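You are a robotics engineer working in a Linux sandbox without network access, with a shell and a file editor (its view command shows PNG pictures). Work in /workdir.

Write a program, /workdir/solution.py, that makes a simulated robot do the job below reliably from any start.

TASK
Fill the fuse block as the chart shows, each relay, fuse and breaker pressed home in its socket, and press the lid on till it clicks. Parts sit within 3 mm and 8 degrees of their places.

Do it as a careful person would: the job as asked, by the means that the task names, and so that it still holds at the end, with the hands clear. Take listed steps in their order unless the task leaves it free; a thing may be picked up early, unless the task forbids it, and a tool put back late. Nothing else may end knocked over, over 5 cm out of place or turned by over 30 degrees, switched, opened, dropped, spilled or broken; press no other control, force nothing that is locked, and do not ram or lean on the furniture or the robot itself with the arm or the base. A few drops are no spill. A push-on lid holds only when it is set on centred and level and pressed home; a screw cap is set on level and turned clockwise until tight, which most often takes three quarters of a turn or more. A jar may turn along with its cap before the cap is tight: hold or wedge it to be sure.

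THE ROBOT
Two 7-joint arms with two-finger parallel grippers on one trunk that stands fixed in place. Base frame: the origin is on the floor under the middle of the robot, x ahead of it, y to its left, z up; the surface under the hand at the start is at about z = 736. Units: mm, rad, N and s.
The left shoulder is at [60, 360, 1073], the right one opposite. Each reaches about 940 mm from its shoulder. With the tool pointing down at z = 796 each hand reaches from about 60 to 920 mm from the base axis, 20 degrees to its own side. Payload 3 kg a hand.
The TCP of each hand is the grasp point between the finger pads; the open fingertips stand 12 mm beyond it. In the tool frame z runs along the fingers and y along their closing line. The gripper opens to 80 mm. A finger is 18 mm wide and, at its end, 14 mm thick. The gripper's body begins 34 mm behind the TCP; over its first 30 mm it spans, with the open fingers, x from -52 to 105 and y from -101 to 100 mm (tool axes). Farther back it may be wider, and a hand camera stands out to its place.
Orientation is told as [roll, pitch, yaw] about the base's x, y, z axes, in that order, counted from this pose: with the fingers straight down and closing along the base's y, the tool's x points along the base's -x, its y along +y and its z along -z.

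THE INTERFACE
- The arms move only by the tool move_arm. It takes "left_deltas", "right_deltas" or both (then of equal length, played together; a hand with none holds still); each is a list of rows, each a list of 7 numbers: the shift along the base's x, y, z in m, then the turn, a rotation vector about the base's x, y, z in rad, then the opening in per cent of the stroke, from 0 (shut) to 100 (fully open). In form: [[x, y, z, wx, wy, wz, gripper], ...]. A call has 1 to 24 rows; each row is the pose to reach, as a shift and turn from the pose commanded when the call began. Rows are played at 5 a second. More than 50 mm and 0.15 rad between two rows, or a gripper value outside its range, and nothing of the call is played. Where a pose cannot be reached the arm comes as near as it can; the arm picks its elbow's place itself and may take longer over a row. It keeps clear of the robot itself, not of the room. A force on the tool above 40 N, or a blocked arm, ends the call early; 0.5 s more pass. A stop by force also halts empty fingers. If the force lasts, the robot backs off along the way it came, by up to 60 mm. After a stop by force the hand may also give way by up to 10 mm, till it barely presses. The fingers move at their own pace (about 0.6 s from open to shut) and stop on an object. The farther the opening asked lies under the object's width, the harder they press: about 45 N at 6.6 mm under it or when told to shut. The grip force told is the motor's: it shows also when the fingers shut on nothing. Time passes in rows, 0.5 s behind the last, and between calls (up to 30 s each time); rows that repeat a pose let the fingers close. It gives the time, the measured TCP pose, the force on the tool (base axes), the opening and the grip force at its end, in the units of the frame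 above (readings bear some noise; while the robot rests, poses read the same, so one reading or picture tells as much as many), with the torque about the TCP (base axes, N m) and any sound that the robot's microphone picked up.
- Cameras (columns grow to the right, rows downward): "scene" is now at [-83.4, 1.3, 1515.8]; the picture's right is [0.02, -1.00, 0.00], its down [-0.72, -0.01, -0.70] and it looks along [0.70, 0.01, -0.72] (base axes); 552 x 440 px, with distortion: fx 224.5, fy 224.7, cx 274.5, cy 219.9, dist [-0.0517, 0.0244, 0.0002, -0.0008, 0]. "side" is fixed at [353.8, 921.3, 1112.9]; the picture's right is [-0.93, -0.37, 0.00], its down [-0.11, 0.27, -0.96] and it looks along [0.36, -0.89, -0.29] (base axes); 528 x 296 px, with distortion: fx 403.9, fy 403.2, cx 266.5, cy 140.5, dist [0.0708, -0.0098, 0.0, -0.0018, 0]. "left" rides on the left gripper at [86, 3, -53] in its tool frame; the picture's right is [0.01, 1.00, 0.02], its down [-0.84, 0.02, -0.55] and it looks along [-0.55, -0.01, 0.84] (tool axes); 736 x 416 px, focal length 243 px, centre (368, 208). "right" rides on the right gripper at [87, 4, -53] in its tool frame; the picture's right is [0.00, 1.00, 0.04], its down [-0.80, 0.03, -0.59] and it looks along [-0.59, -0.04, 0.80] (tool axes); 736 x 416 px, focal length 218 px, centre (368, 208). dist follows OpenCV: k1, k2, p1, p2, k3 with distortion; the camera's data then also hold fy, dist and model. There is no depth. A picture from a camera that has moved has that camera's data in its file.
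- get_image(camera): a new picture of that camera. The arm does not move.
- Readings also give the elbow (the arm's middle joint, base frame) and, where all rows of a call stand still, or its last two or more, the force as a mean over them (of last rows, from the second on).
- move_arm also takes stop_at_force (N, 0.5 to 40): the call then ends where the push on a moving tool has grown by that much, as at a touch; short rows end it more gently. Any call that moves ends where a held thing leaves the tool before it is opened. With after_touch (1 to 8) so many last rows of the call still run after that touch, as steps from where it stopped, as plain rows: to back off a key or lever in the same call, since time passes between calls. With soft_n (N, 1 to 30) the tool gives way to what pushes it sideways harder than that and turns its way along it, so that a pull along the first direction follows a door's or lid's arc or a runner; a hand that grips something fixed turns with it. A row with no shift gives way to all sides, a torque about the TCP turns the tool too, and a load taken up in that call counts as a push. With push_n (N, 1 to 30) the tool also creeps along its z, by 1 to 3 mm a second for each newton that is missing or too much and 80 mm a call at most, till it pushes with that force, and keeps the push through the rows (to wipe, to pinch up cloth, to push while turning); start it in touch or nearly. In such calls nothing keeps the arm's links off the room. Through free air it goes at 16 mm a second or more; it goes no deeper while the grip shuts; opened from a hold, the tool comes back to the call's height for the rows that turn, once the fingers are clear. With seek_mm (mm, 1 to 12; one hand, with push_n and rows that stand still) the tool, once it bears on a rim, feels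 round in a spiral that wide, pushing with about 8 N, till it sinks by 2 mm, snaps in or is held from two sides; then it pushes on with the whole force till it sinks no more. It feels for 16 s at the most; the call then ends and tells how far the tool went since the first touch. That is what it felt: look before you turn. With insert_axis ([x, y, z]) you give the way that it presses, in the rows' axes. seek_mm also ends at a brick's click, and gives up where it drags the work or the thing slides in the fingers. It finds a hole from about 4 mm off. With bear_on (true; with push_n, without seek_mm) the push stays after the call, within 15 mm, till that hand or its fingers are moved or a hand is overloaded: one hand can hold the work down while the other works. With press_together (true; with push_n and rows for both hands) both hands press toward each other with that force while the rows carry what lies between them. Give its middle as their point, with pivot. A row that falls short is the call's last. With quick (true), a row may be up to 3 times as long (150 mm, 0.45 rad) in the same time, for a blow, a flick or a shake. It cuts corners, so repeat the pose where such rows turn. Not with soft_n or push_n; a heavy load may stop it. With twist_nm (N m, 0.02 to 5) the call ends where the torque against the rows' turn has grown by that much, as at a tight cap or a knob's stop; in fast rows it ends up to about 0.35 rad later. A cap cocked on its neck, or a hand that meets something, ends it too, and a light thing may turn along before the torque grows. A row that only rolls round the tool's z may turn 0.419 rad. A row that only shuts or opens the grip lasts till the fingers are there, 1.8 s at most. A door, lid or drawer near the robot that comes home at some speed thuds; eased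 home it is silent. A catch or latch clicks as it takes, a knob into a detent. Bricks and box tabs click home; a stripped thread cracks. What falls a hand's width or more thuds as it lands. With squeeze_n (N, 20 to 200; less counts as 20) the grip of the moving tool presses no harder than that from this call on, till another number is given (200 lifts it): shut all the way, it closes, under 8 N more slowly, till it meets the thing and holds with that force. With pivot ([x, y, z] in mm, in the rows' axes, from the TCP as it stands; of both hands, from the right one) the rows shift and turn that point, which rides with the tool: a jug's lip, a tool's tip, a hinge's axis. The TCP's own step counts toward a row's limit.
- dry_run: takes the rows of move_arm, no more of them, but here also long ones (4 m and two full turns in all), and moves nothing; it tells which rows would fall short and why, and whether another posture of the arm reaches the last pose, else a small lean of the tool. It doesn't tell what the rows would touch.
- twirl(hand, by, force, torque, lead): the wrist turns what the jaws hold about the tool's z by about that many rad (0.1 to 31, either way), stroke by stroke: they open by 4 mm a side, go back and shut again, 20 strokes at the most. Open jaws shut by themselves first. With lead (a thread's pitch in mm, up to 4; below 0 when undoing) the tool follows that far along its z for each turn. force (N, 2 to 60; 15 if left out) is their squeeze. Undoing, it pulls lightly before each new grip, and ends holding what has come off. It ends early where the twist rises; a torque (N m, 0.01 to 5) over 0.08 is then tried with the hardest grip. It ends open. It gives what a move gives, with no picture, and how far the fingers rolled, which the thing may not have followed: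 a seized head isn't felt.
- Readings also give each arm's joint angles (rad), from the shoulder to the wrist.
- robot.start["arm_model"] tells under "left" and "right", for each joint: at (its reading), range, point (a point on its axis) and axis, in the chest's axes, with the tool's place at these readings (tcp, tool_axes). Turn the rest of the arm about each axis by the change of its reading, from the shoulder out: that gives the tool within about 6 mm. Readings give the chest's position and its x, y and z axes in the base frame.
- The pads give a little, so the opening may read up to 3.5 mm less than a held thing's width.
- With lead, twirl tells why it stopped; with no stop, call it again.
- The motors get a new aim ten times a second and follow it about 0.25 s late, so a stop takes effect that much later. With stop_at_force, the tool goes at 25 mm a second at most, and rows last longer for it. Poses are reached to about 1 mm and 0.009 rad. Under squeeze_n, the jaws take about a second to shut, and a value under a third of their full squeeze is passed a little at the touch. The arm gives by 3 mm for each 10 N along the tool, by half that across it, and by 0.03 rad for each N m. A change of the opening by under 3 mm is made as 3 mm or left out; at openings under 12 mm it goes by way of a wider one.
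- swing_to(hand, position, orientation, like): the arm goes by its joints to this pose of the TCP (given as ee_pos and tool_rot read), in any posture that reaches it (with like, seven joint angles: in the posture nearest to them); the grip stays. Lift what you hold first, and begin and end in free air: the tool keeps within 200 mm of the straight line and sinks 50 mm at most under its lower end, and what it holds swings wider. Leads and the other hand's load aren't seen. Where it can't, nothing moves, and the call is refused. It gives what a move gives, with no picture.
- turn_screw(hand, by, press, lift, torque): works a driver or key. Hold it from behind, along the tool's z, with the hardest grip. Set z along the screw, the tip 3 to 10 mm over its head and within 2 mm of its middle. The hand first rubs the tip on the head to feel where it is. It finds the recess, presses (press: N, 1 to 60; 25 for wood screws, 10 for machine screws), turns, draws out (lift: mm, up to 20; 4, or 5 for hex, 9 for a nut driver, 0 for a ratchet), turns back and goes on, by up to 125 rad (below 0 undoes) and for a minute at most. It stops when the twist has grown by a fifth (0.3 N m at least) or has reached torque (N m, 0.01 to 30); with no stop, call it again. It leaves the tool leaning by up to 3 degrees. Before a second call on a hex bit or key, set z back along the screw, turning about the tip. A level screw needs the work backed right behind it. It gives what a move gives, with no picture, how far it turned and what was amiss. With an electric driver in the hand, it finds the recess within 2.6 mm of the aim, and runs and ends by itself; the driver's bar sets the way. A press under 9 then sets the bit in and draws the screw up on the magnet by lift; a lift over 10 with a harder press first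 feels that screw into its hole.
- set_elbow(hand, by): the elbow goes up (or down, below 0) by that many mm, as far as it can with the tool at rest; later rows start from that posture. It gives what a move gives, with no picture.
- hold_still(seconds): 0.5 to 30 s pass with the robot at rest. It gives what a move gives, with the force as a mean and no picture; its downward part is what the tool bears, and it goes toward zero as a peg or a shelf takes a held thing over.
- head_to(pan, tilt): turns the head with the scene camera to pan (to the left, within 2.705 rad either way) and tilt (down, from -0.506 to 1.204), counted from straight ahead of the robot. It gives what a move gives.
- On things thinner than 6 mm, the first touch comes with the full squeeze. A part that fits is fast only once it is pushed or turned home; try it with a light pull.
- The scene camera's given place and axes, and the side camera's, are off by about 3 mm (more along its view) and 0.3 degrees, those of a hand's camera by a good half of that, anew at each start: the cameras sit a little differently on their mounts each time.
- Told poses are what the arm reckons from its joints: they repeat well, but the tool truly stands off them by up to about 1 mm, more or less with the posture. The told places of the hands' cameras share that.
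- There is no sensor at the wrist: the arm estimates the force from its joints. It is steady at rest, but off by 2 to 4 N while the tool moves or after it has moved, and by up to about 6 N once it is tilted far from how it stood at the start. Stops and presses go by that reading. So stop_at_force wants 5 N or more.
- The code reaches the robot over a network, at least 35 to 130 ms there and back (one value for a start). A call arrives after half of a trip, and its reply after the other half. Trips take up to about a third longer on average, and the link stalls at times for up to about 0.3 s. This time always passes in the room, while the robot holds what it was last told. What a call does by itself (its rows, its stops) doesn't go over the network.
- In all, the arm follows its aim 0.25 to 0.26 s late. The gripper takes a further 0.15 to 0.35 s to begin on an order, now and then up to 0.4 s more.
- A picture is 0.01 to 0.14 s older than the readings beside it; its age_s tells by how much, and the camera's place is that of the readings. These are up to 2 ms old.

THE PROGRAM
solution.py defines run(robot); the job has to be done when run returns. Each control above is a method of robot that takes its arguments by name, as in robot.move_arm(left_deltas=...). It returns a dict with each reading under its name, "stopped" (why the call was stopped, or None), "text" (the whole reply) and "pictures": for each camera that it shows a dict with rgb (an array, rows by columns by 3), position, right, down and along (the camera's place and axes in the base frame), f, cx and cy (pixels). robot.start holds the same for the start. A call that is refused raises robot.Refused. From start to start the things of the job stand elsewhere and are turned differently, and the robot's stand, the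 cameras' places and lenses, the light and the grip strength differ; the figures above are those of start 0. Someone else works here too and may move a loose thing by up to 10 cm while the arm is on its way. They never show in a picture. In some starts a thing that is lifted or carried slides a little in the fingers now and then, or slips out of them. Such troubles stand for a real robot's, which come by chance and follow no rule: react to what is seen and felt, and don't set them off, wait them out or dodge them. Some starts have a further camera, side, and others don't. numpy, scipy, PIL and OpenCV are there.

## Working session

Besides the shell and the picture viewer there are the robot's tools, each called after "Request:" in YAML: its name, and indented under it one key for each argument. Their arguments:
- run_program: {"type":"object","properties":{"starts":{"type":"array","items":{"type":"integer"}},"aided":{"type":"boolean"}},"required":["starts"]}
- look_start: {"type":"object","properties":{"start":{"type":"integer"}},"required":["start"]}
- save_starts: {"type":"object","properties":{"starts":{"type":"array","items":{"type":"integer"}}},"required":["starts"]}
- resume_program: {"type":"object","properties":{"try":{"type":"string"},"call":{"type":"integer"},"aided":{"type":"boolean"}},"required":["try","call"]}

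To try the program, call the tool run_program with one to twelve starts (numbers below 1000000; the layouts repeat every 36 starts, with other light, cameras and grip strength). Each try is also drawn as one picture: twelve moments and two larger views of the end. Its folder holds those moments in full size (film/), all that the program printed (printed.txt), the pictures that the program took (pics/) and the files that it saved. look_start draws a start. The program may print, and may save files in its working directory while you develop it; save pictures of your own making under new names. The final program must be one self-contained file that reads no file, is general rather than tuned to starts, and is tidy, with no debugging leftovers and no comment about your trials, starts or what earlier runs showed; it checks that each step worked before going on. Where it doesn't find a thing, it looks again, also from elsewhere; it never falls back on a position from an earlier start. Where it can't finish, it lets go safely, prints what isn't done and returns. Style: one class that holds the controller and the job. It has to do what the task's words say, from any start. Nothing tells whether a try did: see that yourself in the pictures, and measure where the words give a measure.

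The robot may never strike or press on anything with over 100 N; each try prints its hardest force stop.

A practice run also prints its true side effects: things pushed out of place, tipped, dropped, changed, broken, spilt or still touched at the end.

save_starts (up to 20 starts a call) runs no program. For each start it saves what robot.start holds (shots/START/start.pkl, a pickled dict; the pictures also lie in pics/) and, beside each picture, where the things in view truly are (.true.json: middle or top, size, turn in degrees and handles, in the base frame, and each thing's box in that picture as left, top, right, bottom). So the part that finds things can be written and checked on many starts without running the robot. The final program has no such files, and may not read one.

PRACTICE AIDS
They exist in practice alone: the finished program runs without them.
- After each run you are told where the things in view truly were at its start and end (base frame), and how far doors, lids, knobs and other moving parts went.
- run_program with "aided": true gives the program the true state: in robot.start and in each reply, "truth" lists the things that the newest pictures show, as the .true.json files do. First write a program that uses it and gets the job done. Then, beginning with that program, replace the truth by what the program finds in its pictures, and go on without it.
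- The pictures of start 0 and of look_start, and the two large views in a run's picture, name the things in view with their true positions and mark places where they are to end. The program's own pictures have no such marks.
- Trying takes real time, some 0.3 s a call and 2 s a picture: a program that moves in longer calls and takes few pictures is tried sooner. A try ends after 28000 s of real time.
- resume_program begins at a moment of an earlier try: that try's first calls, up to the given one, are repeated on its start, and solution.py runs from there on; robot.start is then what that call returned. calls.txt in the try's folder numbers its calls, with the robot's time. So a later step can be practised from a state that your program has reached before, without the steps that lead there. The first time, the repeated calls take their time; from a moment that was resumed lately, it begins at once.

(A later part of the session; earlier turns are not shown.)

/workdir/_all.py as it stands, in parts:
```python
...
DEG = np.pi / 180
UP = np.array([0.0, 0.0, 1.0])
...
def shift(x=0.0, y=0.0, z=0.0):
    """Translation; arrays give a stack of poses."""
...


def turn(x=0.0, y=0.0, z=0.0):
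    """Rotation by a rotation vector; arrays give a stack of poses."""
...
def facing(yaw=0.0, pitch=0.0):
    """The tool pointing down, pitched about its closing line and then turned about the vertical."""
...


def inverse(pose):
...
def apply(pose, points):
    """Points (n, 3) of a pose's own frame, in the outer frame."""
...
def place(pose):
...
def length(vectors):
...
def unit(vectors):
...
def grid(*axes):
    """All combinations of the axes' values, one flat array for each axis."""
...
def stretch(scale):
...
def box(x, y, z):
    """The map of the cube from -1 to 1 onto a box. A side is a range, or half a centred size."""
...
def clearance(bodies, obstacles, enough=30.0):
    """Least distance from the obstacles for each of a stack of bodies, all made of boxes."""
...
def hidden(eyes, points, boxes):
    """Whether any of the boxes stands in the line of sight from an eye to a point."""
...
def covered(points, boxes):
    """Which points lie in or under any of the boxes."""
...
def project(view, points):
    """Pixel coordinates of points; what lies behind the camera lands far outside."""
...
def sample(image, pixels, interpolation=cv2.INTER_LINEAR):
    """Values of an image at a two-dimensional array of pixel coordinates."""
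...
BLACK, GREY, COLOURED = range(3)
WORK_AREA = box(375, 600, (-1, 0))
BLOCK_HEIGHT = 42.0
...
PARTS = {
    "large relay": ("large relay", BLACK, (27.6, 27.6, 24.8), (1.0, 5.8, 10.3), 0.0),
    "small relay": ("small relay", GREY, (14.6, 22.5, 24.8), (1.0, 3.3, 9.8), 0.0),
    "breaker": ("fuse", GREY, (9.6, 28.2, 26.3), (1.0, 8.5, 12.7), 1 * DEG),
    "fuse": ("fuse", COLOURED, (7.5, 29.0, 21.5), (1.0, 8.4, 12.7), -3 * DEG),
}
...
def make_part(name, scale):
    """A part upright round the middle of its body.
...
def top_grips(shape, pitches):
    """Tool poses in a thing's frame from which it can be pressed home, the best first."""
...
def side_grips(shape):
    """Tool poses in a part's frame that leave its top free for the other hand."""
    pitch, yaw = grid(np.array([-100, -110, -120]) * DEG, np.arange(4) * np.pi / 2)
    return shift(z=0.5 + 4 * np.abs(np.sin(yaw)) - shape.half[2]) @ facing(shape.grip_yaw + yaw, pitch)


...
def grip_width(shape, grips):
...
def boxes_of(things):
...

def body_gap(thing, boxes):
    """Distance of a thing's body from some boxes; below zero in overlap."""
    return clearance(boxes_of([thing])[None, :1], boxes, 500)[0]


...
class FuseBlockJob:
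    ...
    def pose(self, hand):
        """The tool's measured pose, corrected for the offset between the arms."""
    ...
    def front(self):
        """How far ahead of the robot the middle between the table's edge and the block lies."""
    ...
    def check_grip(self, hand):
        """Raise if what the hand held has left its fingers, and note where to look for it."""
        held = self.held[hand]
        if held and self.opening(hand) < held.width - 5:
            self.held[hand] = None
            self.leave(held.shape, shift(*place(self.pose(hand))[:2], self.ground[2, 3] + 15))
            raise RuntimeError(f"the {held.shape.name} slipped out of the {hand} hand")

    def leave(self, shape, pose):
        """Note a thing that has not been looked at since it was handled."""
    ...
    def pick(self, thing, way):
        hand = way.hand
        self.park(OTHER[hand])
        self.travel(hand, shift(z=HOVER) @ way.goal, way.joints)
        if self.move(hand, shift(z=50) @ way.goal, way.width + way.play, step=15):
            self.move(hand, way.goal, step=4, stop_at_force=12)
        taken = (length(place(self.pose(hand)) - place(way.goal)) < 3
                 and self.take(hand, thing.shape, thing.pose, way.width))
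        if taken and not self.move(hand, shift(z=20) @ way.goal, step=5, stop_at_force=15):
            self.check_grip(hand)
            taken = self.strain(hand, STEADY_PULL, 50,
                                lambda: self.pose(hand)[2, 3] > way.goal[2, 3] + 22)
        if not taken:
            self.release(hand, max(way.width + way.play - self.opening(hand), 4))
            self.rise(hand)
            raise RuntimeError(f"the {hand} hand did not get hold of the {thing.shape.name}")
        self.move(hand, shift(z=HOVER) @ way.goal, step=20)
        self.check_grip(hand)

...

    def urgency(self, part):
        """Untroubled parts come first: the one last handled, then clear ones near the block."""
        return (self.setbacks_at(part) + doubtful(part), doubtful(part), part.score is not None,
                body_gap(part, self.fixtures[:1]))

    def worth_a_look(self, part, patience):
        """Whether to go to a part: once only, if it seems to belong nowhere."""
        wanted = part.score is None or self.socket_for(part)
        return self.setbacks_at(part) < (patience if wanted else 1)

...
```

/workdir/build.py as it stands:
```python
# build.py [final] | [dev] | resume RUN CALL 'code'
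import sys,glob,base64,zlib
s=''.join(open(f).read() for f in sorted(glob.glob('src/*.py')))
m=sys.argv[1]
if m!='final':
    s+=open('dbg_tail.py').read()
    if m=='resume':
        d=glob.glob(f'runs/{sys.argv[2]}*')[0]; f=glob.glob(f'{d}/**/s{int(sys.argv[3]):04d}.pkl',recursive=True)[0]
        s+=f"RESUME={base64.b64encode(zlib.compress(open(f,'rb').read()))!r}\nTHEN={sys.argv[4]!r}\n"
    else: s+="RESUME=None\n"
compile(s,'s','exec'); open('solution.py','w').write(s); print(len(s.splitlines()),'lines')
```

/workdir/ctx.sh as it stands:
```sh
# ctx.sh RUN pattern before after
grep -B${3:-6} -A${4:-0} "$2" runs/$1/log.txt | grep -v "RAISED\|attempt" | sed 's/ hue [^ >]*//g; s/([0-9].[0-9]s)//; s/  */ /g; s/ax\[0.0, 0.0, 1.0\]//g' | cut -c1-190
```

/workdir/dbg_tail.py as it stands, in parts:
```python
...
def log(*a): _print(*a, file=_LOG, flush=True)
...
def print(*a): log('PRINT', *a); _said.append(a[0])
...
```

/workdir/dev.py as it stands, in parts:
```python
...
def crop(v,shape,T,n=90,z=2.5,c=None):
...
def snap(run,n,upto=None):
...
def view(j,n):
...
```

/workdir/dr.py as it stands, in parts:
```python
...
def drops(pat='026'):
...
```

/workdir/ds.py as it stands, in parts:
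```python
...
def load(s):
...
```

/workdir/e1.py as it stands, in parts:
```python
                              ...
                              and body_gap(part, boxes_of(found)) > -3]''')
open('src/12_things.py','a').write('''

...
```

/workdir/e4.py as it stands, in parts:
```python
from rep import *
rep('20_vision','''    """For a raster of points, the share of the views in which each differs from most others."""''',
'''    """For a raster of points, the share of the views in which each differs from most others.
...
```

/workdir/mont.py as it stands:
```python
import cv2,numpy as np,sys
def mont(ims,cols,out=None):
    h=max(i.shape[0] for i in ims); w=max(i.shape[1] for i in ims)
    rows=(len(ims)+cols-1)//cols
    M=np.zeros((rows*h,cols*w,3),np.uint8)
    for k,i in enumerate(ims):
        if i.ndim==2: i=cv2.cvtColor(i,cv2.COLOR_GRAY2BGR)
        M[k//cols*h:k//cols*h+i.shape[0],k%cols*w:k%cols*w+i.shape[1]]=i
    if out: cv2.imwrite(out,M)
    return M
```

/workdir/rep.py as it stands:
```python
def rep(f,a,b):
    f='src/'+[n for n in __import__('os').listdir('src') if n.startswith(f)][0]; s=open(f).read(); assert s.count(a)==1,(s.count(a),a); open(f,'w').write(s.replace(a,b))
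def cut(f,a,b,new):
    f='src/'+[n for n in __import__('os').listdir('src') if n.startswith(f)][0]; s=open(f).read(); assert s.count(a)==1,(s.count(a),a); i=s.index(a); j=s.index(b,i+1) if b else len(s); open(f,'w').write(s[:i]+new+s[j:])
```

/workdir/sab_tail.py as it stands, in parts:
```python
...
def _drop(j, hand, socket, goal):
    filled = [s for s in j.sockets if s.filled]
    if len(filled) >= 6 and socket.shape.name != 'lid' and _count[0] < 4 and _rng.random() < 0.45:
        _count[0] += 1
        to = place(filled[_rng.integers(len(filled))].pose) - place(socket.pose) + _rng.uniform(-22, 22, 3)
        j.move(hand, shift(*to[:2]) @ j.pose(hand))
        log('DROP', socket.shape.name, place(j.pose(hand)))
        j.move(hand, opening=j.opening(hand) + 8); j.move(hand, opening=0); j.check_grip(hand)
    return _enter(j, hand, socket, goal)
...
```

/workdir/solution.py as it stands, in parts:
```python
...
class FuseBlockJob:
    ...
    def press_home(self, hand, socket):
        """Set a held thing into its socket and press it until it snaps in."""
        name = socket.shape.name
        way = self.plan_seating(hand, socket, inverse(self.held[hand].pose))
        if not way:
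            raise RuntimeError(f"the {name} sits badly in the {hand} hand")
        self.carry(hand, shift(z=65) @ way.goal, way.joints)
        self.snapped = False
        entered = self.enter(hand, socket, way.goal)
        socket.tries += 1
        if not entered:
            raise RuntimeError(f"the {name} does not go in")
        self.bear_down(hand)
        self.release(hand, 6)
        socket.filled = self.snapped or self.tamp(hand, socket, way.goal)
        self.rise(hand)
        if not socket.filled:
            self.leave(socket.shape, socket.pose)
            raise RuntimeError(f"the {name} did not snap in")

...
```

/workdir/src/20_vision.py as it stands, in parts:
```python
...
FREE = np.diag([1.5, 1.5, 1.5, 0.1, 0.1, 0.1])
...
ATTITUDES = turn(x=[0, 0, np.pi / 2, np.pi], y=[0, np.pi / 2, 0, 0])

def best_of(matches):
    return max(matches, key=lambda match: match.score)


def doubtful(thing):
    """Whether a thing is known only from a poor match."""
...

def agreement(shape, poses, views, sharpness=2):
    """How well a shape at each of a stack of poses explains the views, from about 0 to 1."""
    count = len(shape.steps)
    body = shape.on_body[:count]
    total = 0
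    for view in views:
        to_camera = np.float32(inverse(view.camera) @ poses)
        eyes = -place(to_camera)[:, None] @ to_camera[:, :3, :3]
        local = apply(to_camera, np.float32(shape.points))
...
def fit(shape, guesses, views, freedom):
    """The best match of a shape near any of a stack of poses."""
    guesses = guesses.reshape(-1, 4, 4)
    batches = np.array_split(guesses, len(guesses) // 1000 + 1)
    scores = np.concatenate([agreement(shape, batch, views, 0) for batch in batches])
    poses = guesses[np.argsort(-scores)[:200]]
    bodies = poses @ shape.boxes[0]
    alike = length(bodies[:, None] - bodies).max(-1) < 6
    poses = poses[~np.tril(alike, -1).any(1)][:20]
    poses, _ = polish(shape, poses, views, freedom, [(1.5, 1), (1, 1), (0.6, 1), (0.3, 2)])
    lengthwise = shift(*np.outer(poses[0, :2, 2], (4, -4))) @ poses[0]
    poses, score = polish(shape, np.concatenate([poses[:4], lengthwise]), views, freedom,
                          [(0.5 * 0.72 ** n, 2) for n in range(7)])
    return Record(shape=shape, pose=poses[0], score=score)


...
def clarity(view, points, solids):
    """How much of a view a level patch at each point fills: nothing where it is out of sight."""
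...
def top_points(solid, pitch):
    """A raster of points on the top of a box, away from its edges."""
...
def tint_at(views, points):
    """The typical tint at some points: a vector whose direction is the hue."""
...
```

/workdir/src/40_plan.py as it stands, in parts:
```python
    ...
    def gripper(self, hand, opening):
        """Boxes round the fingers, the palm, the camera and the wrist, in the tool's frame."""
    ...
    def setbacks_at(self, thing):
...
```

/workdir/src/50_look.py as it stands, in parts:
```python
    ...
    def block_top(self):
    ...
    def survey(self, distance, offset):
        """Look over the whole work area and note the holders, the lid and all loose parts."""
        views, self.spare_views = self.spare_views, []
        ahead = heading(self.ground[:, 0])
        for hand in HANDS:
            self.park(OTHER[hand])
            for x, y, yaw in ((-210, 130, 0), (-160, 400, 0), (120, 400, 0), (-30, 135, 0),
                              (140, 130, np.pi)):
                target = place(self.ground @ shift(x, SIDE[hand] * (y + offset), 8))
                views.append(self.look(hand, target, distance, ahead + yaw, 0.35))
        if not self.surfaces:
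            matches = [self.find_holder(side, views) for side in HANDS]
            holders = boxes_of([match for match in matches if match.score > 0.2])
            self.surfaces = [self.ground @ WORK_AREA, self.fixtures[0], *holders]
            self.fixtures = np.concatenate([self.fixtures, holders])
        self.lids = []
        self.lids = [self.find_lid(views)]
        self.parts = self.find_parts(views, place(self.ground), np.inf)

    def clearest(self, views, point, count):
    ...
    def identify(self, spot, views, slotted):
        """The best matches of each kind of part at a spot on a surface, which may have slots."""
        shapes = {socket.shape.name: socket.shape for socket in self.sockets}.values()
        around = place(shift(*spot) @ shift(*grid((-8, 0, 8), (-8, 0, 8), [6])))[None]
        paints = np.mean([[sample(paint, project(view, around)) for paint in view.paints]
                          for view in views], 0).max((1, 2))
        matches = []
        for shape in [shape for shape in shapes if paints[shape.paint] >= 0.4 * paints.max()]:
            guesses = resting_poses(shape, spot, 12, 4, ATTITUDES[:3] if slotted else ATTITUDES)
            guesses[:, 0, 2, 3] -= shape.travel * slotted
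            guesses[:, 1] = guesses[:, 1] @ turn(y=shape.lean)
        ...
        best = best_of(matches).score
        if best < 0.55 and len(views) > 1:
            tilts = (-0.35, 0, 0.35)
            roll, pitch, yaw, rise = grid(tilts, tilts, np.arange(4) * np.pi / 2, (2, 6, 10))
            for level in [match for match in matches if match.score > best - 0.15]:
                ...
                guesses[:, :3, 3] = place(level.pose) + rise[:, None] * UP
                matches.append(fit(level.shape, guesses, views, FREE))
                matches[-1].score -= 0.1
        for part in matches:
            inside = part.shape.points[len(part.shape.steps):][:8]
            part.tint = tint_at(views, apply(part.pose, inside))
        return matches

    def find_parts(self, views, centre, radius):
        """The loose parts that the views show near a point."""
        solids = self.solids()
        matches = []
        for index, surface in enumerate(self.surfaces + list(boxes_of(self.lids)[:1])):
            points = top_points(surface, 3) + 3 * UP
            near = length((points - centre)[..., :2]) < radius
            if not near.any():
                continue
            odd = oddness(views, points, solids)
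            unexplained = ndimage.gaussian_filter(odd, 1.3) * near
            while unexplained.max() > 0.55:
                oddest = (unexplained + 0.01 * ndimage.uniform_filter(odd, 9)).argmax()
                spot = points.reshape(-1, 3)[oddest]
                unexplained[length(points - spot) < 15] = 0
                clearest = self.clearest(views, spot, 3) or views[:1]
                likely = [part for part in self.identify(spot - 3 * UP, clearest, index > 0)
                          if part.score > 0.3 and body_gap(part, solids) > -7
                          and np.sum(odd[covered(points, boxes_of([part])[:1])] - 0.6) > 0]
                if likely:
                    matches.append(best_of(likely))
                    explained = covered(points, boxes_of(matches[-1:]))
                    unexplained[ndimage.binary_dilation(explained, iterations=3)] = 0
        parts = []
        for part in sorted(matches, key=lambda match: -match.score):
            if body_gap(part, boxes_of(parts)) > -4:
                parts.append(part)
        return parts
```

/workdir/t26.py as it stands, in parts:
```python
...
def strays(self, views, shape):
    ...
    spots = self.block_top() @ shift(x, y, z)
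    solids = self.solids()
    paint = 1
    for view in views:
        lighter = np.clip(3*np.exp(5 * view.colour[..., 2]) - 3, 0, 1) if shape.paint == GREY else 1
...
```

```bash
cd /workdir && cat > e5.py <<'E'
from rep import *
cut('50_look','''        for part in matches:
            inside =''','''    def find_parts(''','''        return matches

    def find_strays(self, views, centre, radius):
        """Matches of missing parts that lean between the seated ones or lie on top of them."""
        solids = self.solids()
        points = top_points(self.fixtures[0], 4).reshape(-1, 1, 3) + np.outer(range(4, 45, 5), UP)
        points = points[length((points[:, 0] - centre)[:, :2]) < radius]
        views = self.clearest(views, points[:, -1].mean(0), 3) if len(points) else []
        if len(views) < 2:
            return []
        weights = np.array([clarity(view, points, solids) for view in views])
        spots = shift(*points.reshape(-1, 3).T)
        room = clearance(spots[:, None] @ box(1, 1, 1), solids)
        roll, pitch, yaw = grid(TILTS, TILTS, np.arange(0, 180, 18) * DEG)
        attitudes = (turn(roll, pitch) @ turn(z=yaw))[:, None] @ ATTITUDES[:3]
        matches = []
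        for shape in shapes_of(socket for socket in self.sockets if not socket.filled):
            paint = [sample(showing(view, shape.paint), project(view, points)) for view in views]
            paint = ((weights * paint).sum(0) / (weights.sum(0) + 0.05)).ravel()
            left = spots[(paint > 0.7) & (room > shape.half.min() - 3) & (room < 22)]
            for _ in range(20):
                if len(left):
                    near = max(length(place(left)[::3, None] - place(left)) < 12, key=np.sum)
                    rough = fit(shape, left[near, None, None] @ attitudes, views, FREE)
                    matches.append(fit(shape, rough.pose @ QUARTER_TURNS, views, FREE))
                    left = left[~near]
        return [part for part in matches if part.score > 0.3 and body_gap(part, solids) > -3.5]

''')
rep('50_look','''            tilts = (-0.35, 0, 0.35)
            roll, pitch, yaw, rise = grid(tilts, tilts,''','''            roll, pitch, yaw, rise = grid(TILTS, TILTS,''')
rep('50_look','''                matches[-1].score -= 0.1
''','')
rep('50_look','''        shapes = {socket.shape.name: socket.shape for socket in self.sockets}.values()
''','''        shapes = shapes_of(self.sockets)
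''')
rep('50_look','''        solids = self.solids()
        matches = []
        for index, surface''','''        solids = self.solids()
        matches = self.find_strays(views, centre, 0.6 * radius)
        for index, surface''')
rep('50_look','''                parts.append(part)
''','''                inside = apply(part.pose, part.shape.points[len(part.shape.steps):][:8])
                part.tint = tint_at(self.clearest(views, place(part.pose), 3) or views, inside)
                parts.append(part)
''')
rep('20_vision','''    """The best match of a shape near any of a stack of poses."""''','''    """The best match of a shape near any of a stack of poses. A free fit is marked down."""''')
rep('20_vision','pose=poses[0], score=score)','pose=poses[0], score=score - 0.09 * (freedom is FREE))')
rep('20_vision','''

def best_of(''','''TILTS = (-0.37, 0, 0.37)
QUARTER_TURNS = turn(*Rotation.create_group("O").as_rotvec().T)


def best_of(''')
rep('20_vision','''def agreement(''','''def showing(view, paint):
    """A map of where a paint shows against the block, which is darker than the grey parts."""
    lighter = np.clip(20 * view.colour[..., 2] - 0.2, 0, 1) if paint == GREY else 1
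    return cv2.blur(view.paints[paint] * lighter, (5, 5))


def agreement(''')
rep('12_things','''def body_gap(''','''def shapes_of(things):
    return list({thing.shape.name: thing.shape for thing in things}.values())


def body_gap(''')
rep('30_motion','''            self.leave(held.shape, shift(*place(self.pose(hand))[:2], self.ground[2, 3] + 15))
''','''            below = shift(*place(self.pose(hand))[:2], self.ground[2, 3] + 20)
            below[2, 3] += BLOCK_HEIGHT * covered(place(below)[None], self.solids())[0]
            self.leave(held.shape, below)
''')
E
python e5.py && cat > t27.py <<'E'
from dr import *
def rep(F,j,loose):
    return [(m.shape.name[0],round(float(m.score),2),round(min([length(place(m.pose@shift(z=-m.shape.travel/2))-t['centre']) for t in loose if m.shape.name in t['name']]+[99]))) for m in F if m.pose[2,3]>j.block_top()[2,3]]
for i,(run,n,j,e,V,loose,line) in enumerate(drops()):
    if i%2!=int(sys.argv[1]) or n==776: continue
    t0=time.time(); F=j.find_parts(V,place(e.pose),60)
    if loose or rep(F,j,loose): print(run[4:],n,e.shape.name,[t['name'][:7] for t in loose],rep(F,j,loose),round(time.time()-t0),flush=True)
E
(timeout 550 python t27.py 0 > /tmp/a0 & timeout 550 python t27.py 1 > /tmp/a1; wait; sort /tmp/a0 /tmp/a1)
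```

```text
start11 375 fuse [] [('l', 0.34, 99)] 9
start11 514 fuse ['green f'] [('f', 0.54, 4), ('b', 0.31, 99)] 17
start12 334 small relay [] [('b', 0.42, 99)] 6
start12 395 fuse ['orange '] [] 7
start12 459 fuse ['yellow '] [('f', 0.51, 1)] 8
start12 559 fuse ['blue fu', 'yellow '] [('f', 0.74, 1), ('f', 0.55, 1)] 28
start13 1074 large relay ['blue fu', 'circuit'] [('b', 0.33, 40)] 11
start13 540 fuse ['circuit'] [] 4
start13 871 fuse [] [('f', 0.55, 99), ('f', 0.53, 99), ('f', 0.32, 99)] 19
start13 929 small relay [] [('s', 0.56, 99), ('f', 0.46, 99), ('f', 0.32, 99)] 29
start15 498 small relay ['small r'] [('s', 0.48, 1), ('s', 0.36, 35)] 19
start15 542 breaker ['small r', 'circuit'] [] 25
start15 648 fuse ['small r', 'circuit'] [] 8
start15 892 fuse ['small r', 'circuit'] [] 7
start17 577 fuse [] [('f', 0.32, 99)] 7
start17 653 small relay ['circuit'] [] 1
start17 761 fuse ['red fus', 'circuit'] [('f', 0.8, 0)] 8
start18 489 fuse ['green f'] [('f', 0.8, 1), ('s', 0.52, 99), ('s', 0.32, 99), ('s', 0.31, 99)] 20
start18 966 large relay ['large r'] [('l', 0.5, 1), ('s', 0.43, 99)] 25
start20 731 small relay ['small r'] [('s', 0.51, 3)] 8
start26 580 small relay ['small r'] [('b', 0.53, 99), ('b', 0.33, 99), ('l', 0.33, 99)] 19
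start26 630 large relay ['large r', 'small r'] [('l', 0.33, 6), ('s', 0.31, 20)] 19
```

```bash
cd /workdir && cat > t28.py <<'E'
from dr import *
want={('13',871),('13',929),('18',489),('26',580),('12',334),('18',966)}
ims=[]
for run,n,j,e,V,loose,line in drops():
    if (run[9:],n) not in want: continue
    S=j.find_strays(V,place(e.pose),36); j.find_strays=lambda *a:list(S)
    for m in j.find_parts(V,place(e.pose),60):
        if m.pose[2,3]>j.block_top()[2,3] and m.score>0.4 and min([length(place(m.pose)-t['centre']) for t in loose if m.shape.name in t['name']]+[99])>12:
            print(run,n,m.shape.name,round(float(m.score),2),any(m is s for s in S),place(inverse(j.block_top())@m.pose),round(body_gap(m,j.solids()),1))
            ims.append(np.hstack([crop(v,m.shape,m.pose,110,1.7) for v in V]))
ims+=[ims[0]*0]*(-len(ims)%4)
cv2.imwrite('v/a.png',np.vstack([np.hstack(ims[i:i+4]) for i in range(0,len(ims),4)]))
E
python t28.py
```

```text
026_start12 334 breaker 0.42 False [41.88 85.59 13.85] -1.1
026_start13 871 fuse 0.55 False [40.   34.43 18.92] -4.1
026_start13 871 fuse 0.53 False [31.77 33.08 11.24] 0.0
026_start13 929 small relay 0.56 False [-12.   -28.84   7.63] 0.0
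026_start13 929 fuse 0.46 False [ 28.71 -56.51  11.24] 0.0
026_start18 489 small relay 0.52 False [ 40.81 -71.99  11.57] -0.0
026_start18 966 small relay 0.43 False [-3.02 -0.57 11.57] -0.0
026_start26 580 breaker 0.53 False [ 6.77 57.65 14.95] -2.5
```

View /workdir/v/a.png

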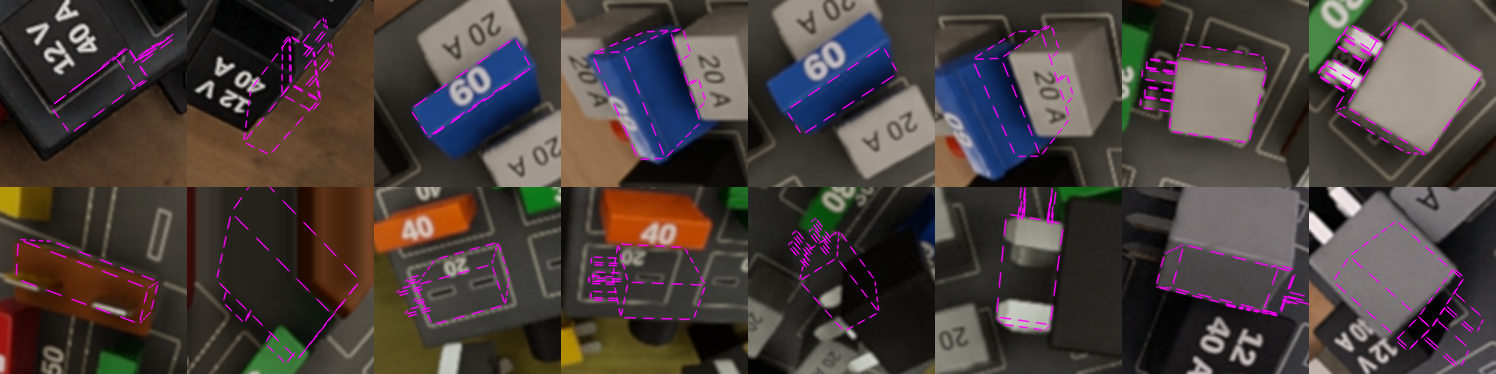

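```bash
cd /workdir && cat > e6.py <<'E'
from rep import *
rep('20_vision',''' A free fit is marked down."""''','"""')
rep('20_vision','score=score - 0.09 * (freedom is FREE))','score=score)')
rep('50_look','''                matches.append(fit(level.shape, guesses, views, FREE))
''','''                matches.append(fit(level.shape, guesses, views, FREE))
                matches[-1].score -= 0.1
''')
rep('50_look','[self.ground @ WORK_AREA, self.fixtures[0], *holders]','[self.ground @ WORK_AREA, *holders]')
rep('50_look','part.score > 0.3 and body_gap(part, solids) > -3.5','part.score > 0.37 and body_gap(part, solids) > -3.5')
rep('50_look','"""Matches of missing parts that lean between the seated ones or lie on top of them."""','"""Matches of missing parts in any pose on the block, or on and between the seated ones."""')
rep('50_look','find_strays(views, centre, 0.6 * radius)','find_strays(views, centre, 0.8 * radius)')
E
python e6.py && cat > t27.py <<'E'
from dr import *
ims=[]
for i,(run,n,j,e,V,loose,line) in enumerate(drops()):
    if i%2!=int(sys.argv[1]) or n==776: continue
    del j.surfaces[1]
    t0=time.time(); F=[m for m in j.find_parts(V,place(e.pose),70) if m.pose[2,3]>j.block_top()[2,3]]
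    if loose or F: print(run[4:],n,e.shape.name,[t['name'][:7] for t in loose],[(m.shape.name[0],round(float(m.score),2)) for m in F],round(time.time()-t0),flush=True)
    for m in F:
        im=np.hstack([crop(v,m.shape,m.pose,110,1.35) for v in V]); cv2.putText(im,f'{run[9:]} {n} {m.shape.name[0]} {m.score:.2f}',(3,14),0,.5,(0,255,255)); ims.append(im)
pickle.dump(ims,open(f'/tmp/i{sys.argv[1]}','wb'))
E
(timeout 550 python t27.py 0 > /tmp/a0 & timeout 550 python t27.py 1 > /tmp/a1; wait; sort /tmp/a0 /tmp/a1); python -c "
import pickle,cv2,numpy as np
ims=pickle.load(open('/tmp/i0','rb'))+pickle.load(open('/tmp/i1','rb')); ims+=[ims[0]*0]*(-len(ims)%5)
cv2.imwrite('v/a.png',np.vstack([np.hstack(ims[i:i+5]) for i in range(0,len(ims),5)]))"
```

```text
start11 514 fuse ['green f'] [('f', 0.61), ('b', 0.4)] 13
start12 395 fuse ['orange '] [] 0
start12 459 fuse ['yellow '] [('f', 0.6)] 8
start12 559 fuse ['blue fu', 'yellow '] [('f', 0.67)] 22
start13 1074 large relay ['blue fu', 'circuit'] [] 16
start13 540 fuse ['circuit'] [] 4
start13 871 fuse [] [('f', 0.61)] 15
start13 929 small relay [] [('s', 0.58), ('f', 0.4)] 30
start15 498 small relay ['small r'] [] 0
start15 542 breaker ['small r', 'circuit'] [('s', 0.47)] 26
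start15 648 fuse ['small r', 'circuit'] [] 8
start15 892 fuse ['small r', 'circuit'] [] 10
start17 577 fuse [] [('f', 0.43)] 12
start17 653 small relay ['circuit'] [] 1
start17 761 fuse ['red fus', 'circuit'] [('f', 0.79)] 8
start18 489 fuse ['green f'] [('f', 0.81), ('b', 0.45), ('b', 0.41), ('s', 0.4), ('b', 0.39), ('b', 0.38)] 24
start18 930 large relay [] [('b', 0.44)] 10
start18 966 large relay ['large r'] [('l', 0.59), ('s', 0.37)] 26
start20 731 small relay ['small r'] [('s', 0.59)] 15
start26 580 small relay ['small r'] [('s', 0.66)] 20
start26 630 large relay ['large r', 'small r'] [('s', 0.42), ('l', 0.41)] 24
```

View /workdir/v/a.png

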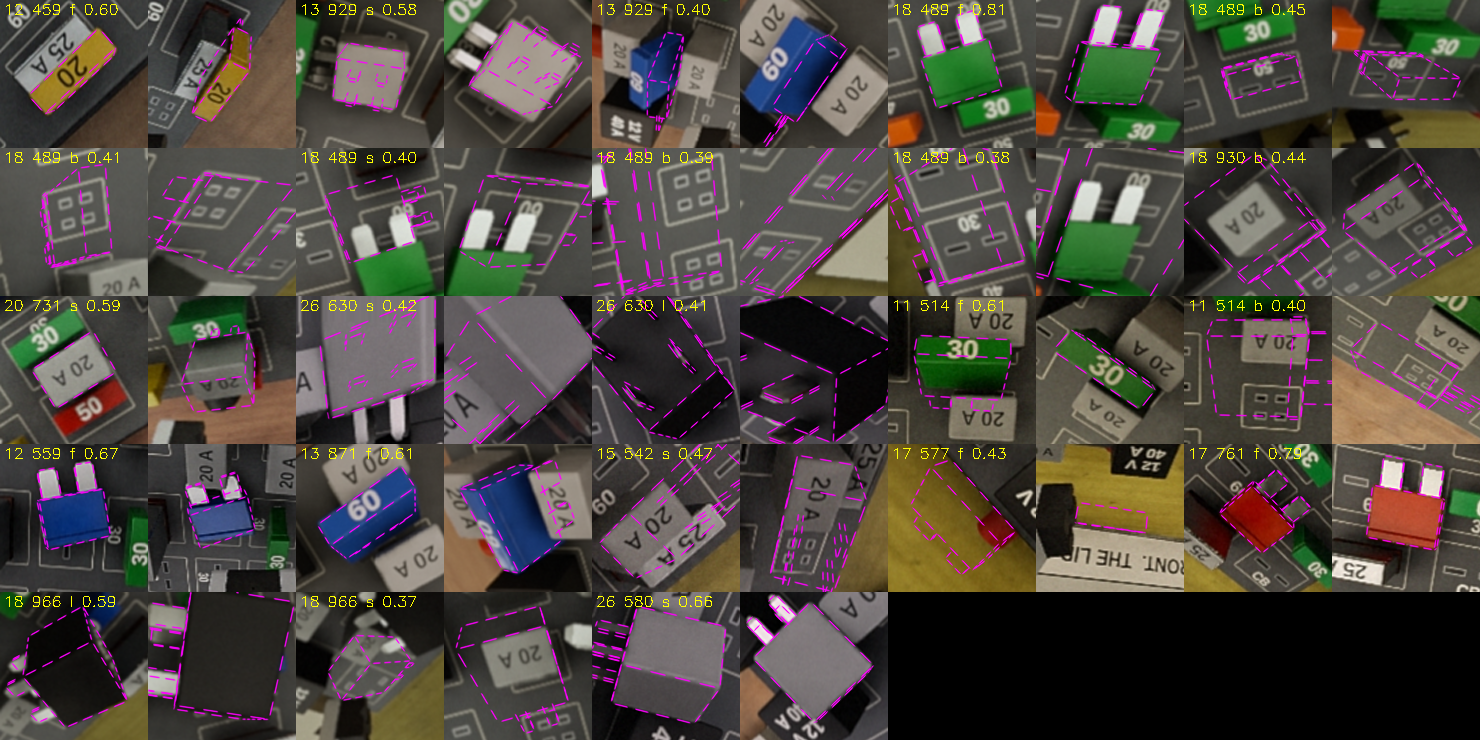

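```bash
cd /workdir && grep -h -o "#[0-9]* [a-z_]* {'stopped': '[^}]*" runs/026_start17/log.txt | grep -v "touch\|left the\|no longer" | cut -c1-150 | head -8; bash ctx.sh 026_start17 "PRINT.*sits badly" 9 0 | grep -v "take\|~" | head -24; bash ctx.sh 026_start11 "PRINT.*get hold" 10 0 | head
```

```text
#1218 move_arm {'stopped': 'w 6 (left hand): the force on the tool changed by as much as was asked'
#1229 move_arm {'stopped': ' 7 (right hand): the force on the tool changed by as much as was asked'
#1240 move_arm {'stopped': 'e tool passed its limit at 63 N (the readings are from after the stop)'
#1250 move_arm {'stopped': 'e tool passed its limit at 40 N (the readings are from after the stop)'
#1260 move_arm {'stopped': 'w 8 (left hand): the force on the tool changed by as much as was asked'
#1270 move_arm {'stopped': ' 10 (left hand): the force on the tool changed by as much as was asked'
#1423 move_arm {'stopped': ' 10 (left hand): the force on the tool changed by as much as was asked'
#1433 move_arm {'stopped': 'w 6 (left hand): the force on the tool changed by as much as was asked'
 1991 #976 lay_down left <fuse [675.5 34. 796.8] >
PRINT Setback: the fuse sits badly in the left hand.
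--
 2362 #1180 lay_down left <fuse [675.5 34. 796.8] >
PRINT Setback: the fuse sits badly in the left hand.
--
 2407 #1201 lay_down right <fuse [675.5 34. 796.8] >
PRINT Setback: the fuse sits badly in the right hand.
 ~large relay d=[-0.5 -0.2 0.4] tilt 90
 914 #462 advance <large relay [634.3 250.4 758.4] ax[-0.99, 0.13, 0.0] score=0.64> <large relay [604.9 90.6 799.5] >
 914 #462 pick <large relay [634.3 250.4 758.4] ax[-0.99, 0.13, 0.0] score=0.64> <left [642.4 249.4 759.1] z[-0.17, 0.02, -0.98] purpose=pass width=27.90 play=13>
 930 #465 take left <> [634.3 250.4 758.4] 27.90 -> False 0.0 
PRINT Setback: the left hand did not get hold of the large relay.
```

```bash
cd /workdir && python cl.py 026_start17 1235 1241 | cut -c1-230; grep -n "#123[0-9]" runs/026_start17/log.txt | cut -c1-170 | head -5; grep -B9 -A1 "#976 *lay_down" runs/026_start17/log.txt | sed 's/  */ /g' | cut -c1-200; python cl.py 026_start11 462 467 | cut -c1-260
```

```text
1235 get_image {'camera': 'left'}
1236 swing_to left {} 2491.6 [668.9, 52.0, 907.6] [0.171, 0.096, -1.651] F [3.3, 0.2, -1.4] o 0.0 {}
1237 move_arm left {} 2493.3 [669.4, 51.6, 847.9] [0.169, 0.098, -1.649] F [1.5, 0.8, -1.4] o 0.0 {}
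1238 move_arm left {'stop_at_force': 6} 2498.6 [669.1, 52.2, 808.3] [0.168, 0.098, -1.649] F [2.5, 0.1, -0.3] o 0.0 {'stopped': "topped in row 23 (left hand): the force on the tool changed by as much as was asked; the commanded po
1239 move_arm left {} 2499.4 [669.1, 52.7, 808.1] [0.169, 0.096, -1.649] F [2.2, -0.4, 2.4] o 0.0 {}
1240 move_arm left {'stop_at_force': 15} 2500.9 [661.2, 56.2, 809.8] [0.18, 0.096, -1.639] F [1.6, -0.6, -1.0] o 0.0 {'stopped': 'stopped in row 5 (left hand): the force on the tool passed its limit at 63 N (the readings are from 
1241 move_arm left {} 2502.3 [660.6, 56.3, 910.7] [0.182, 0.096, -1.639] F [1.3, 0.0, -0.8] o 0.0 {'stops so far': '1, the hardest at 63 N'}
704:  2474 #1230 attempt <fuse [649.4  50.1 790.3] ax[-1.0, -0.05, 0.05] score=None>
705:  2474 #1230  inspect [649.4  50.1 790.3] 155 50 -> [<fuse [660.7  49.9 790.3] ax[-0.99, -0.11, 0.05] hue 7/0.86 score=0.77>]  (5.1s)
707:  2482 #1235  advance <fuse [660.7  49.9 790.3] ax[-0.99, -0.11, 0.05] hue 7/0.86 score=0.77> <fuse [732.7  40.7 796.8] ax[0.0, 0.0, 1.0] hue 3/0.79>
708:  2482 #1235   slide <fuse [660.7  49.9 790.3] ax[-0.99, -0.11, 0.05] hue 7/0.86 score=0.77> <left [669.7  52.4 807.8] z[0.18, 0.08, -0.98] slide[-148.4   21.7    0. 
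709:      #1238 push left 6 -> False [669.1  52.2 808.3]
 ~blue fuse d=[-0.7 -0.1 0.3] tilt 90
 1973 #967 advance <fuse [449.4 28.1 761.3] ax[-1.0, 0.02, 0.0] hue -132/0.59 score=0.84> <fuse [675.5 34. 796.8] ax[0.0, 0.0, 1.0] hue -139/0.66>
 1973 #967 pick <fuse [449.4 28.1 761.3] ax[-1.0, 0.02, 0.0] hue -132/0.59 score=0.84> <left [459.1 27.8 762.5] z[-0.17, 0.0, -0.98] purpose=pass width=7.00 play=13>
 1981 #970 take left <> [449.4 28.1 761.3] 7.00 -> True 6.7 (0.0s)
 1986 #973 hand_over left [4]
 1986 #973 hand_over RAISED the fuse sits badly in the left hand
 1991 #976 attempt left
 1991 #976 attempt -> True (0.0s)
 1991 #976 attempt left <fuse [675.5 34. 796.8] ax[0.0, 0.0, 1.0] hue -139/0.66>
 1991 #976 lay_down left <fuse [675.5 34. 796.8] ax[0.0, 0.0, 1.0] hue -139/0.66>
 1991 #976 attempt -> True (0.3s)
462 get_image {'camera': 'left'}
463 swing_to left {} 924.4 [642.2, 249.0, 859.4] [-0.003, -0.175, 3.016] F [0.5, -1.0, -0.1] o 14.0 {}
464 move_arm left {} 926.5 [642.8, 251.0, 808.8] [0.005, -0.173, 3.014] F [-0.5, -1.6, 2.4] o 41.0 {}
465 move_arm left {'stop_at_force': 12} 929.7 [642.0, 249.7, 758.5] [-0.003, -0.177, 3.016] F [-0.7, 1.6, 0.9] o 41.0 {}
466 move_arm left {} 930.9 [642.0, 249.4, 758.5] [-0.003, -0.177, 3.016] F [-0.7, 1.4, 0.4] o 0.0 {}
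467 move_arm left {} 932.0 [642.0, 249.4, 758.5] [-0.003, -0.177, 3.016] F [-0.8, 1.4, 0.4] o 41.2 {}
```

```bash
cd /workdir && cat > e7.py <<'E'
from rep import *
cut('20_vision','def showing(','def agreement(','''def showing(view, paint, points):
    """How much a paint shows at columns of points over the block, which is darker than its parts."""
    pixels = project(view, points)
    light = sample(view.colour, pixels)[..., 2]
    lighter = np.clip(20 * (light - np.percentile(light[:, 0], 55)) - 0.2, 0, 1)
    return sample(cv2.blur(view.paints[paint], (5, 5)), pixels) * (lighter if paint == GREY else 1)


''')
rep('50_look','sample(showing(view, shape.paint), project(view, points))','showing(view, shape.paint, points)')
rep('60_act','step=5, stop_at_force=15)\n        self.leave','step=3, stop_at_force=14)\n        self.leave')
cut('70_job','    def urgency(','    def worth_a_look','''    def urgency(self, part):
        """Untroubled parts come first: the one last handled, then those near or behind the block."""
        drop_off = np.array([[self.front(), 0, part.pose[2, 3]]])
        behind = hidden(drop_off, place(part.pose)[None], self.fixtures[:1] @ stretch(1.2))[0]
        return (self.setbacks_at(part) + doubtful(part), doubtful(part), part.score is not None,
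                body_gap(part, self.fixtures[:1]) * (0.2 if behind else 1))

''')
E
python e7.py; cat > t29.py <<'E'
from dev import *
j,a=snap('026_start17',541)
for k in (0.9,1.0):
  for name in PARTS:
    s=make_part(name,k); G=side_grips(s); o=[]
    for g in G[[0,1,4,5,8,9]]:
        gi=g@j.gripper('left',grip_width(s,g)); r=[]
        for p in ([0],[10],[-10]):
            T=top_grips(s,np.multiply(p,DEG)); r.append(clearance(T[:,None]@j.gripper('right',grip_width(s,T[0])+12),gi).max())
        o.append('/'.join('%.1f'%x for x in r))
    print(k,name,*o)
E
python t29.py; (timeout 500 python t27.py 0 > /tmp/a0 & timeout 500 python t27.py 1 > /tmp/a1; wait; sort /tmp/a0 /tmp/a1 | grep -v "\[\] [0-9]*$")
```

```text
0.9 large relay 2.1/4.8/4.8 3.1/3.1/3.1 0.3/2.9/2.9 5.6/6.1/6.1 -1.0/1.2/1.2 7.8/7.8/7.8
0.9 small relay 2.1/4.8/4.8 2.5/2.5/2.5 0.3/2.9/2.9 4.8/4.8/4.8 -1.0/1.2/1.2 6.4/6.4/6.4
0.9 breaker 3.4/6.1/6.1 3.7/2.6/2.6 1.6/4.2/4.2 3.7/2.3/2.3 0.4/2.6/2.6 3.7/3.7/3.7
0.9 fuse -0.9/1.9/1.9 4.0/2.1/2.1 -2.7/-0.1/-0.1 4.0/2.1/2.1 -3.9/-1.7/-1.7 4.0/2.1/2.1
1.0 large relay 4.5/7.2/7.2 2.2/2.2/2.2 2.7/5.3/5.3 5.6/5.6/5.6 1.5/3.7/3.7 9.9/9.9/9.9
1.0 small relay 4.5/7.2/7.2 4.7/4.7/4.7 2.7/5.3/5.3 7.5/7.5/7.5 1.5/3.7/3.7 8.6/8.6/8.6
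1.0 breaker 6.0/8.7/8.7 5.1/5.5/5.5 4.2/6.8/6.8 5.1/3.9/3.9 3.0/5.2/5.2 5.1/5.6/5.6
1.0 fuse 1.3/4.0/4.0 5.5/3.6/3.6 -0.6/2.0/2.0 5.5/3.6/3.6 -1.8/0.4/0.4 5.5/3.6/3.6
start11 514 fuse ['green f'] [('f', 0.61), ('b', 0.4)] 13
start12 459 fuse ['yellow '] [('f', 0.6), ('b', 0.38)] 10
start12 559 fuse ['blue fu', 'yellow '] [('f', 0.67), ('s', 0.39), ('b', 0.39)] 25
start13 1074 large relay ['blue fu', 'circuit'] [('b', 0.39)] 18
start13 871 fuse [] [('f', 0.61)] 15
start13 929 small relay [] [('s', 0.58), ('s', 0.44), ('f', 0.4)] 31
start15 542 breaker ['small r', 'circuit'] [('s', 0.47), ('b', 0.47), ('s', 0.47)] 33
start17 541 fuse [] [('s', 0.48), ('b', 0.43), ('s', 0.42)] 11
start17 577 fuse [] [('f', 0.43)] 20
start17 761 fuse ['red fus', 'circuit'] [('f', 0.79)] 15
start18 489 fuse ['green f'] [('f', 0.81), ('b', 0.45), ('b', 0.41), ('s', 0.4), ('b', 0.38)] 23
start18 930 large relay [] [('s', 0.45), ('s', 0.4)] 13
start18 966 large relay ['large r'] [('l', 0.59), ('b', 0.49), ('b', 0.47), ('b', 0.4)] 33
start20 480 fuse [] [('b', 0.42)] 16
start20 731 small relay ['small r'] [('s', 0.63), ('b', 0.46)] 22
start26 580 small relay ['small r'] [('s', 0.65), ('b', 0.45), ('s', 0.38)] 24
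start26 630 large relay ['large r', 'small r'] [('s', 0.47), ('b', 0.41), ('l', 0.41)] 27
```

```bash
cd /workdir && cat > e8.py <<'E'
from rep import *
cut('20_vision','def showing(','def agreement(','''def showing(view, paint, points):
    """How much a paint shows at points over the block, which is darker than the grey parts."""
    lighter = np.clip(20 * view.colour[..., 2] - 0.2, 0, 1) if paint == GREY else 1
    return sample(cv2.blur(view.paints[paint] * lighter, (5, 5)), project(view, points))


def discord(part, views):
    """How much the views differ on a part's upper face. Where there is none, they differ much."""
    body = max(boxes_of([part])[0] @ QUARTER_TURNS, key=lambda solid: unit(solid[:3, 2])[2])
    across = np.linspace(-0.7, 0.7, 9)
    face = apply(body, np.stack(grid(across, across, [1]), -1))[None]
    looks = np.log([sample(view.grey, project(view, face))[0] + 30 for view in views])
    return (looks - looks.mean(1, keepdims=True)).std(0).mean()


''')
rep('12_things','''    return shift(z=0.5 + 4 * np.abs(np.sin(yaw)) - shape.half[2]) @ facing(shape.grip_yaw + yaw, pitch)
''','''    under_fingers = np.minimum(0.5, 2 * shape.half[2] - 18.5 + 8.5 * np.cos(pitch))
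    height = np.where(np.abs(np.sin(yaw)) > 0.5, 4.5, under_fingers)
    return shift(z=height - shape.half[2]) @ facing(shape.grip_yaw + yaw, pitch)
''')
E
python e8.py; python t29.py | grep fuse; sed -i 's/round(float(m.score),2)) for m in F\]/round(float(m.score),2),round(100*discord(m,V))) for m in F]/' t27.py; (timeout 500 python t27.py 0 > /tmp/a0 & timeout 500 python t27.py 1 > /tmp/a1; wait; sort /tmp/a0 /tmp/a1 | grep -v "\[\] [0-9]*$")
```

```text
0.9 fuse 0.2/3.0/3.0 4.0/2.1/2.1 -0.2/2.4/2.4 4.0/2.1/2.1 -0.0/2.2/2.2 4.0/2.1/2.1
1.0 fuse 1.3/4.0/4.0 5.5/3.6/3.6 -0.2/2.4/2.4 5.5/3.6/3.6 -0.0/2.2/2.2 5.5/3.6/3.6
start11 514 fuse ['green f'] [('f', 0.61, 10), ('b', 0.4, 9)] 12
start12 459 fuse ['yellow '] [('f', 0.6, 4)] 8
start12 559 fuse ['blue fu', 'yellow '] [('f', 0.67, 5)] 21
start13 871 fuse [] [('f', 0.61, 9)] 14
start13 929 small relay [] [('s', 0.58, 1), ('f', 0.4, 23)] 27
start15 542 breaker ['small r', 'circuit'] [('s', 0.47, 13)] 26
start17 577 fuse [] [('f', 0.43, 4)] 12
start17 761 fuse ['red fus', 'circuit'] [('f', 0.79, 3)] 9
start18 489 fuse ['green f'] [('f', 0.81, 2), ('b', 0.45, 9), ('b', 0.41, 8), ('s', 0.4, 17), ('b', 0.39, 15), ('b', 0.38, 16)] 24
start18 930 large relay [] [('b', 0.44, 15)] 11
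start18 966 large relay ['large r'] [('l', 0.59, 3), ('s', 0.37, 13)] 26
start20 731 small relay ['small r'] [('s', 0.59, 14)] 15
start26 580 small relay ['small r'] [('s', 0.66, 1)] 21
start26 630 large relay ['large r', 'small r'] [('s', 0.42, 8), ('l', 0.41, 8)] 25
```

```bash
cd /workdir && cat > e9.py <<'E'
from rep import *
rep('50_look','''                    left = left[~near]
''','''                    matches[-1].score -= 0.8 * discord(matches[-1], views)
                    left = left[~near]
''')
rep('50_look','part.score > 0.37 and body_gap(part, solids) > -3.5','part.score > 0.32 and body_gap(part, solids) > -3.5')
rep('60_act','''        if not entered:
''','''        if not entered:
            if socket is not self.rim and socket.tries > 1:
                self.leave(socket.shape, socket.pose)  # so as to look what lies on the socket
''')
E
python e9.py; sed -i 's/_count\[0\] < 4/_count[0] < 3/; s/^SURVEYS.*/SURVEYS = SURVEYS[:4]; MOST_STEPS = 62/' sab_tail.py; python build.py dev && cat sab_tail.py >> solution.py && timeout 500 python smoke.py 020_start6 250 | tail -3; grep "PRINT\|Traceback\|Error" /tmp/smoke/log.txt | head -5; grep "attempt -> " /tmp/smoke/log.txt | head -5
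```

```text
1649 lines
2 setbacks; Not in place:
PRINT Setback: the chart is not in sight.
PRINT Giving up: limit.
PRINT Not in place: large relay, large relay, large relay, small relay, small relay, small relay, small relay, fuse, fuse, fuse, fuse, fuse, fuse, breaker, lid
     0 #0 attempt -> True  (15.9s)
     0 #43 attempt -> False  (3.8s)
     0 #48 attempt -> True  (4.0s)
     0 #54 attempt -> True  (54.4s)
     0 #75 attempt -> True  (11.2s)
```

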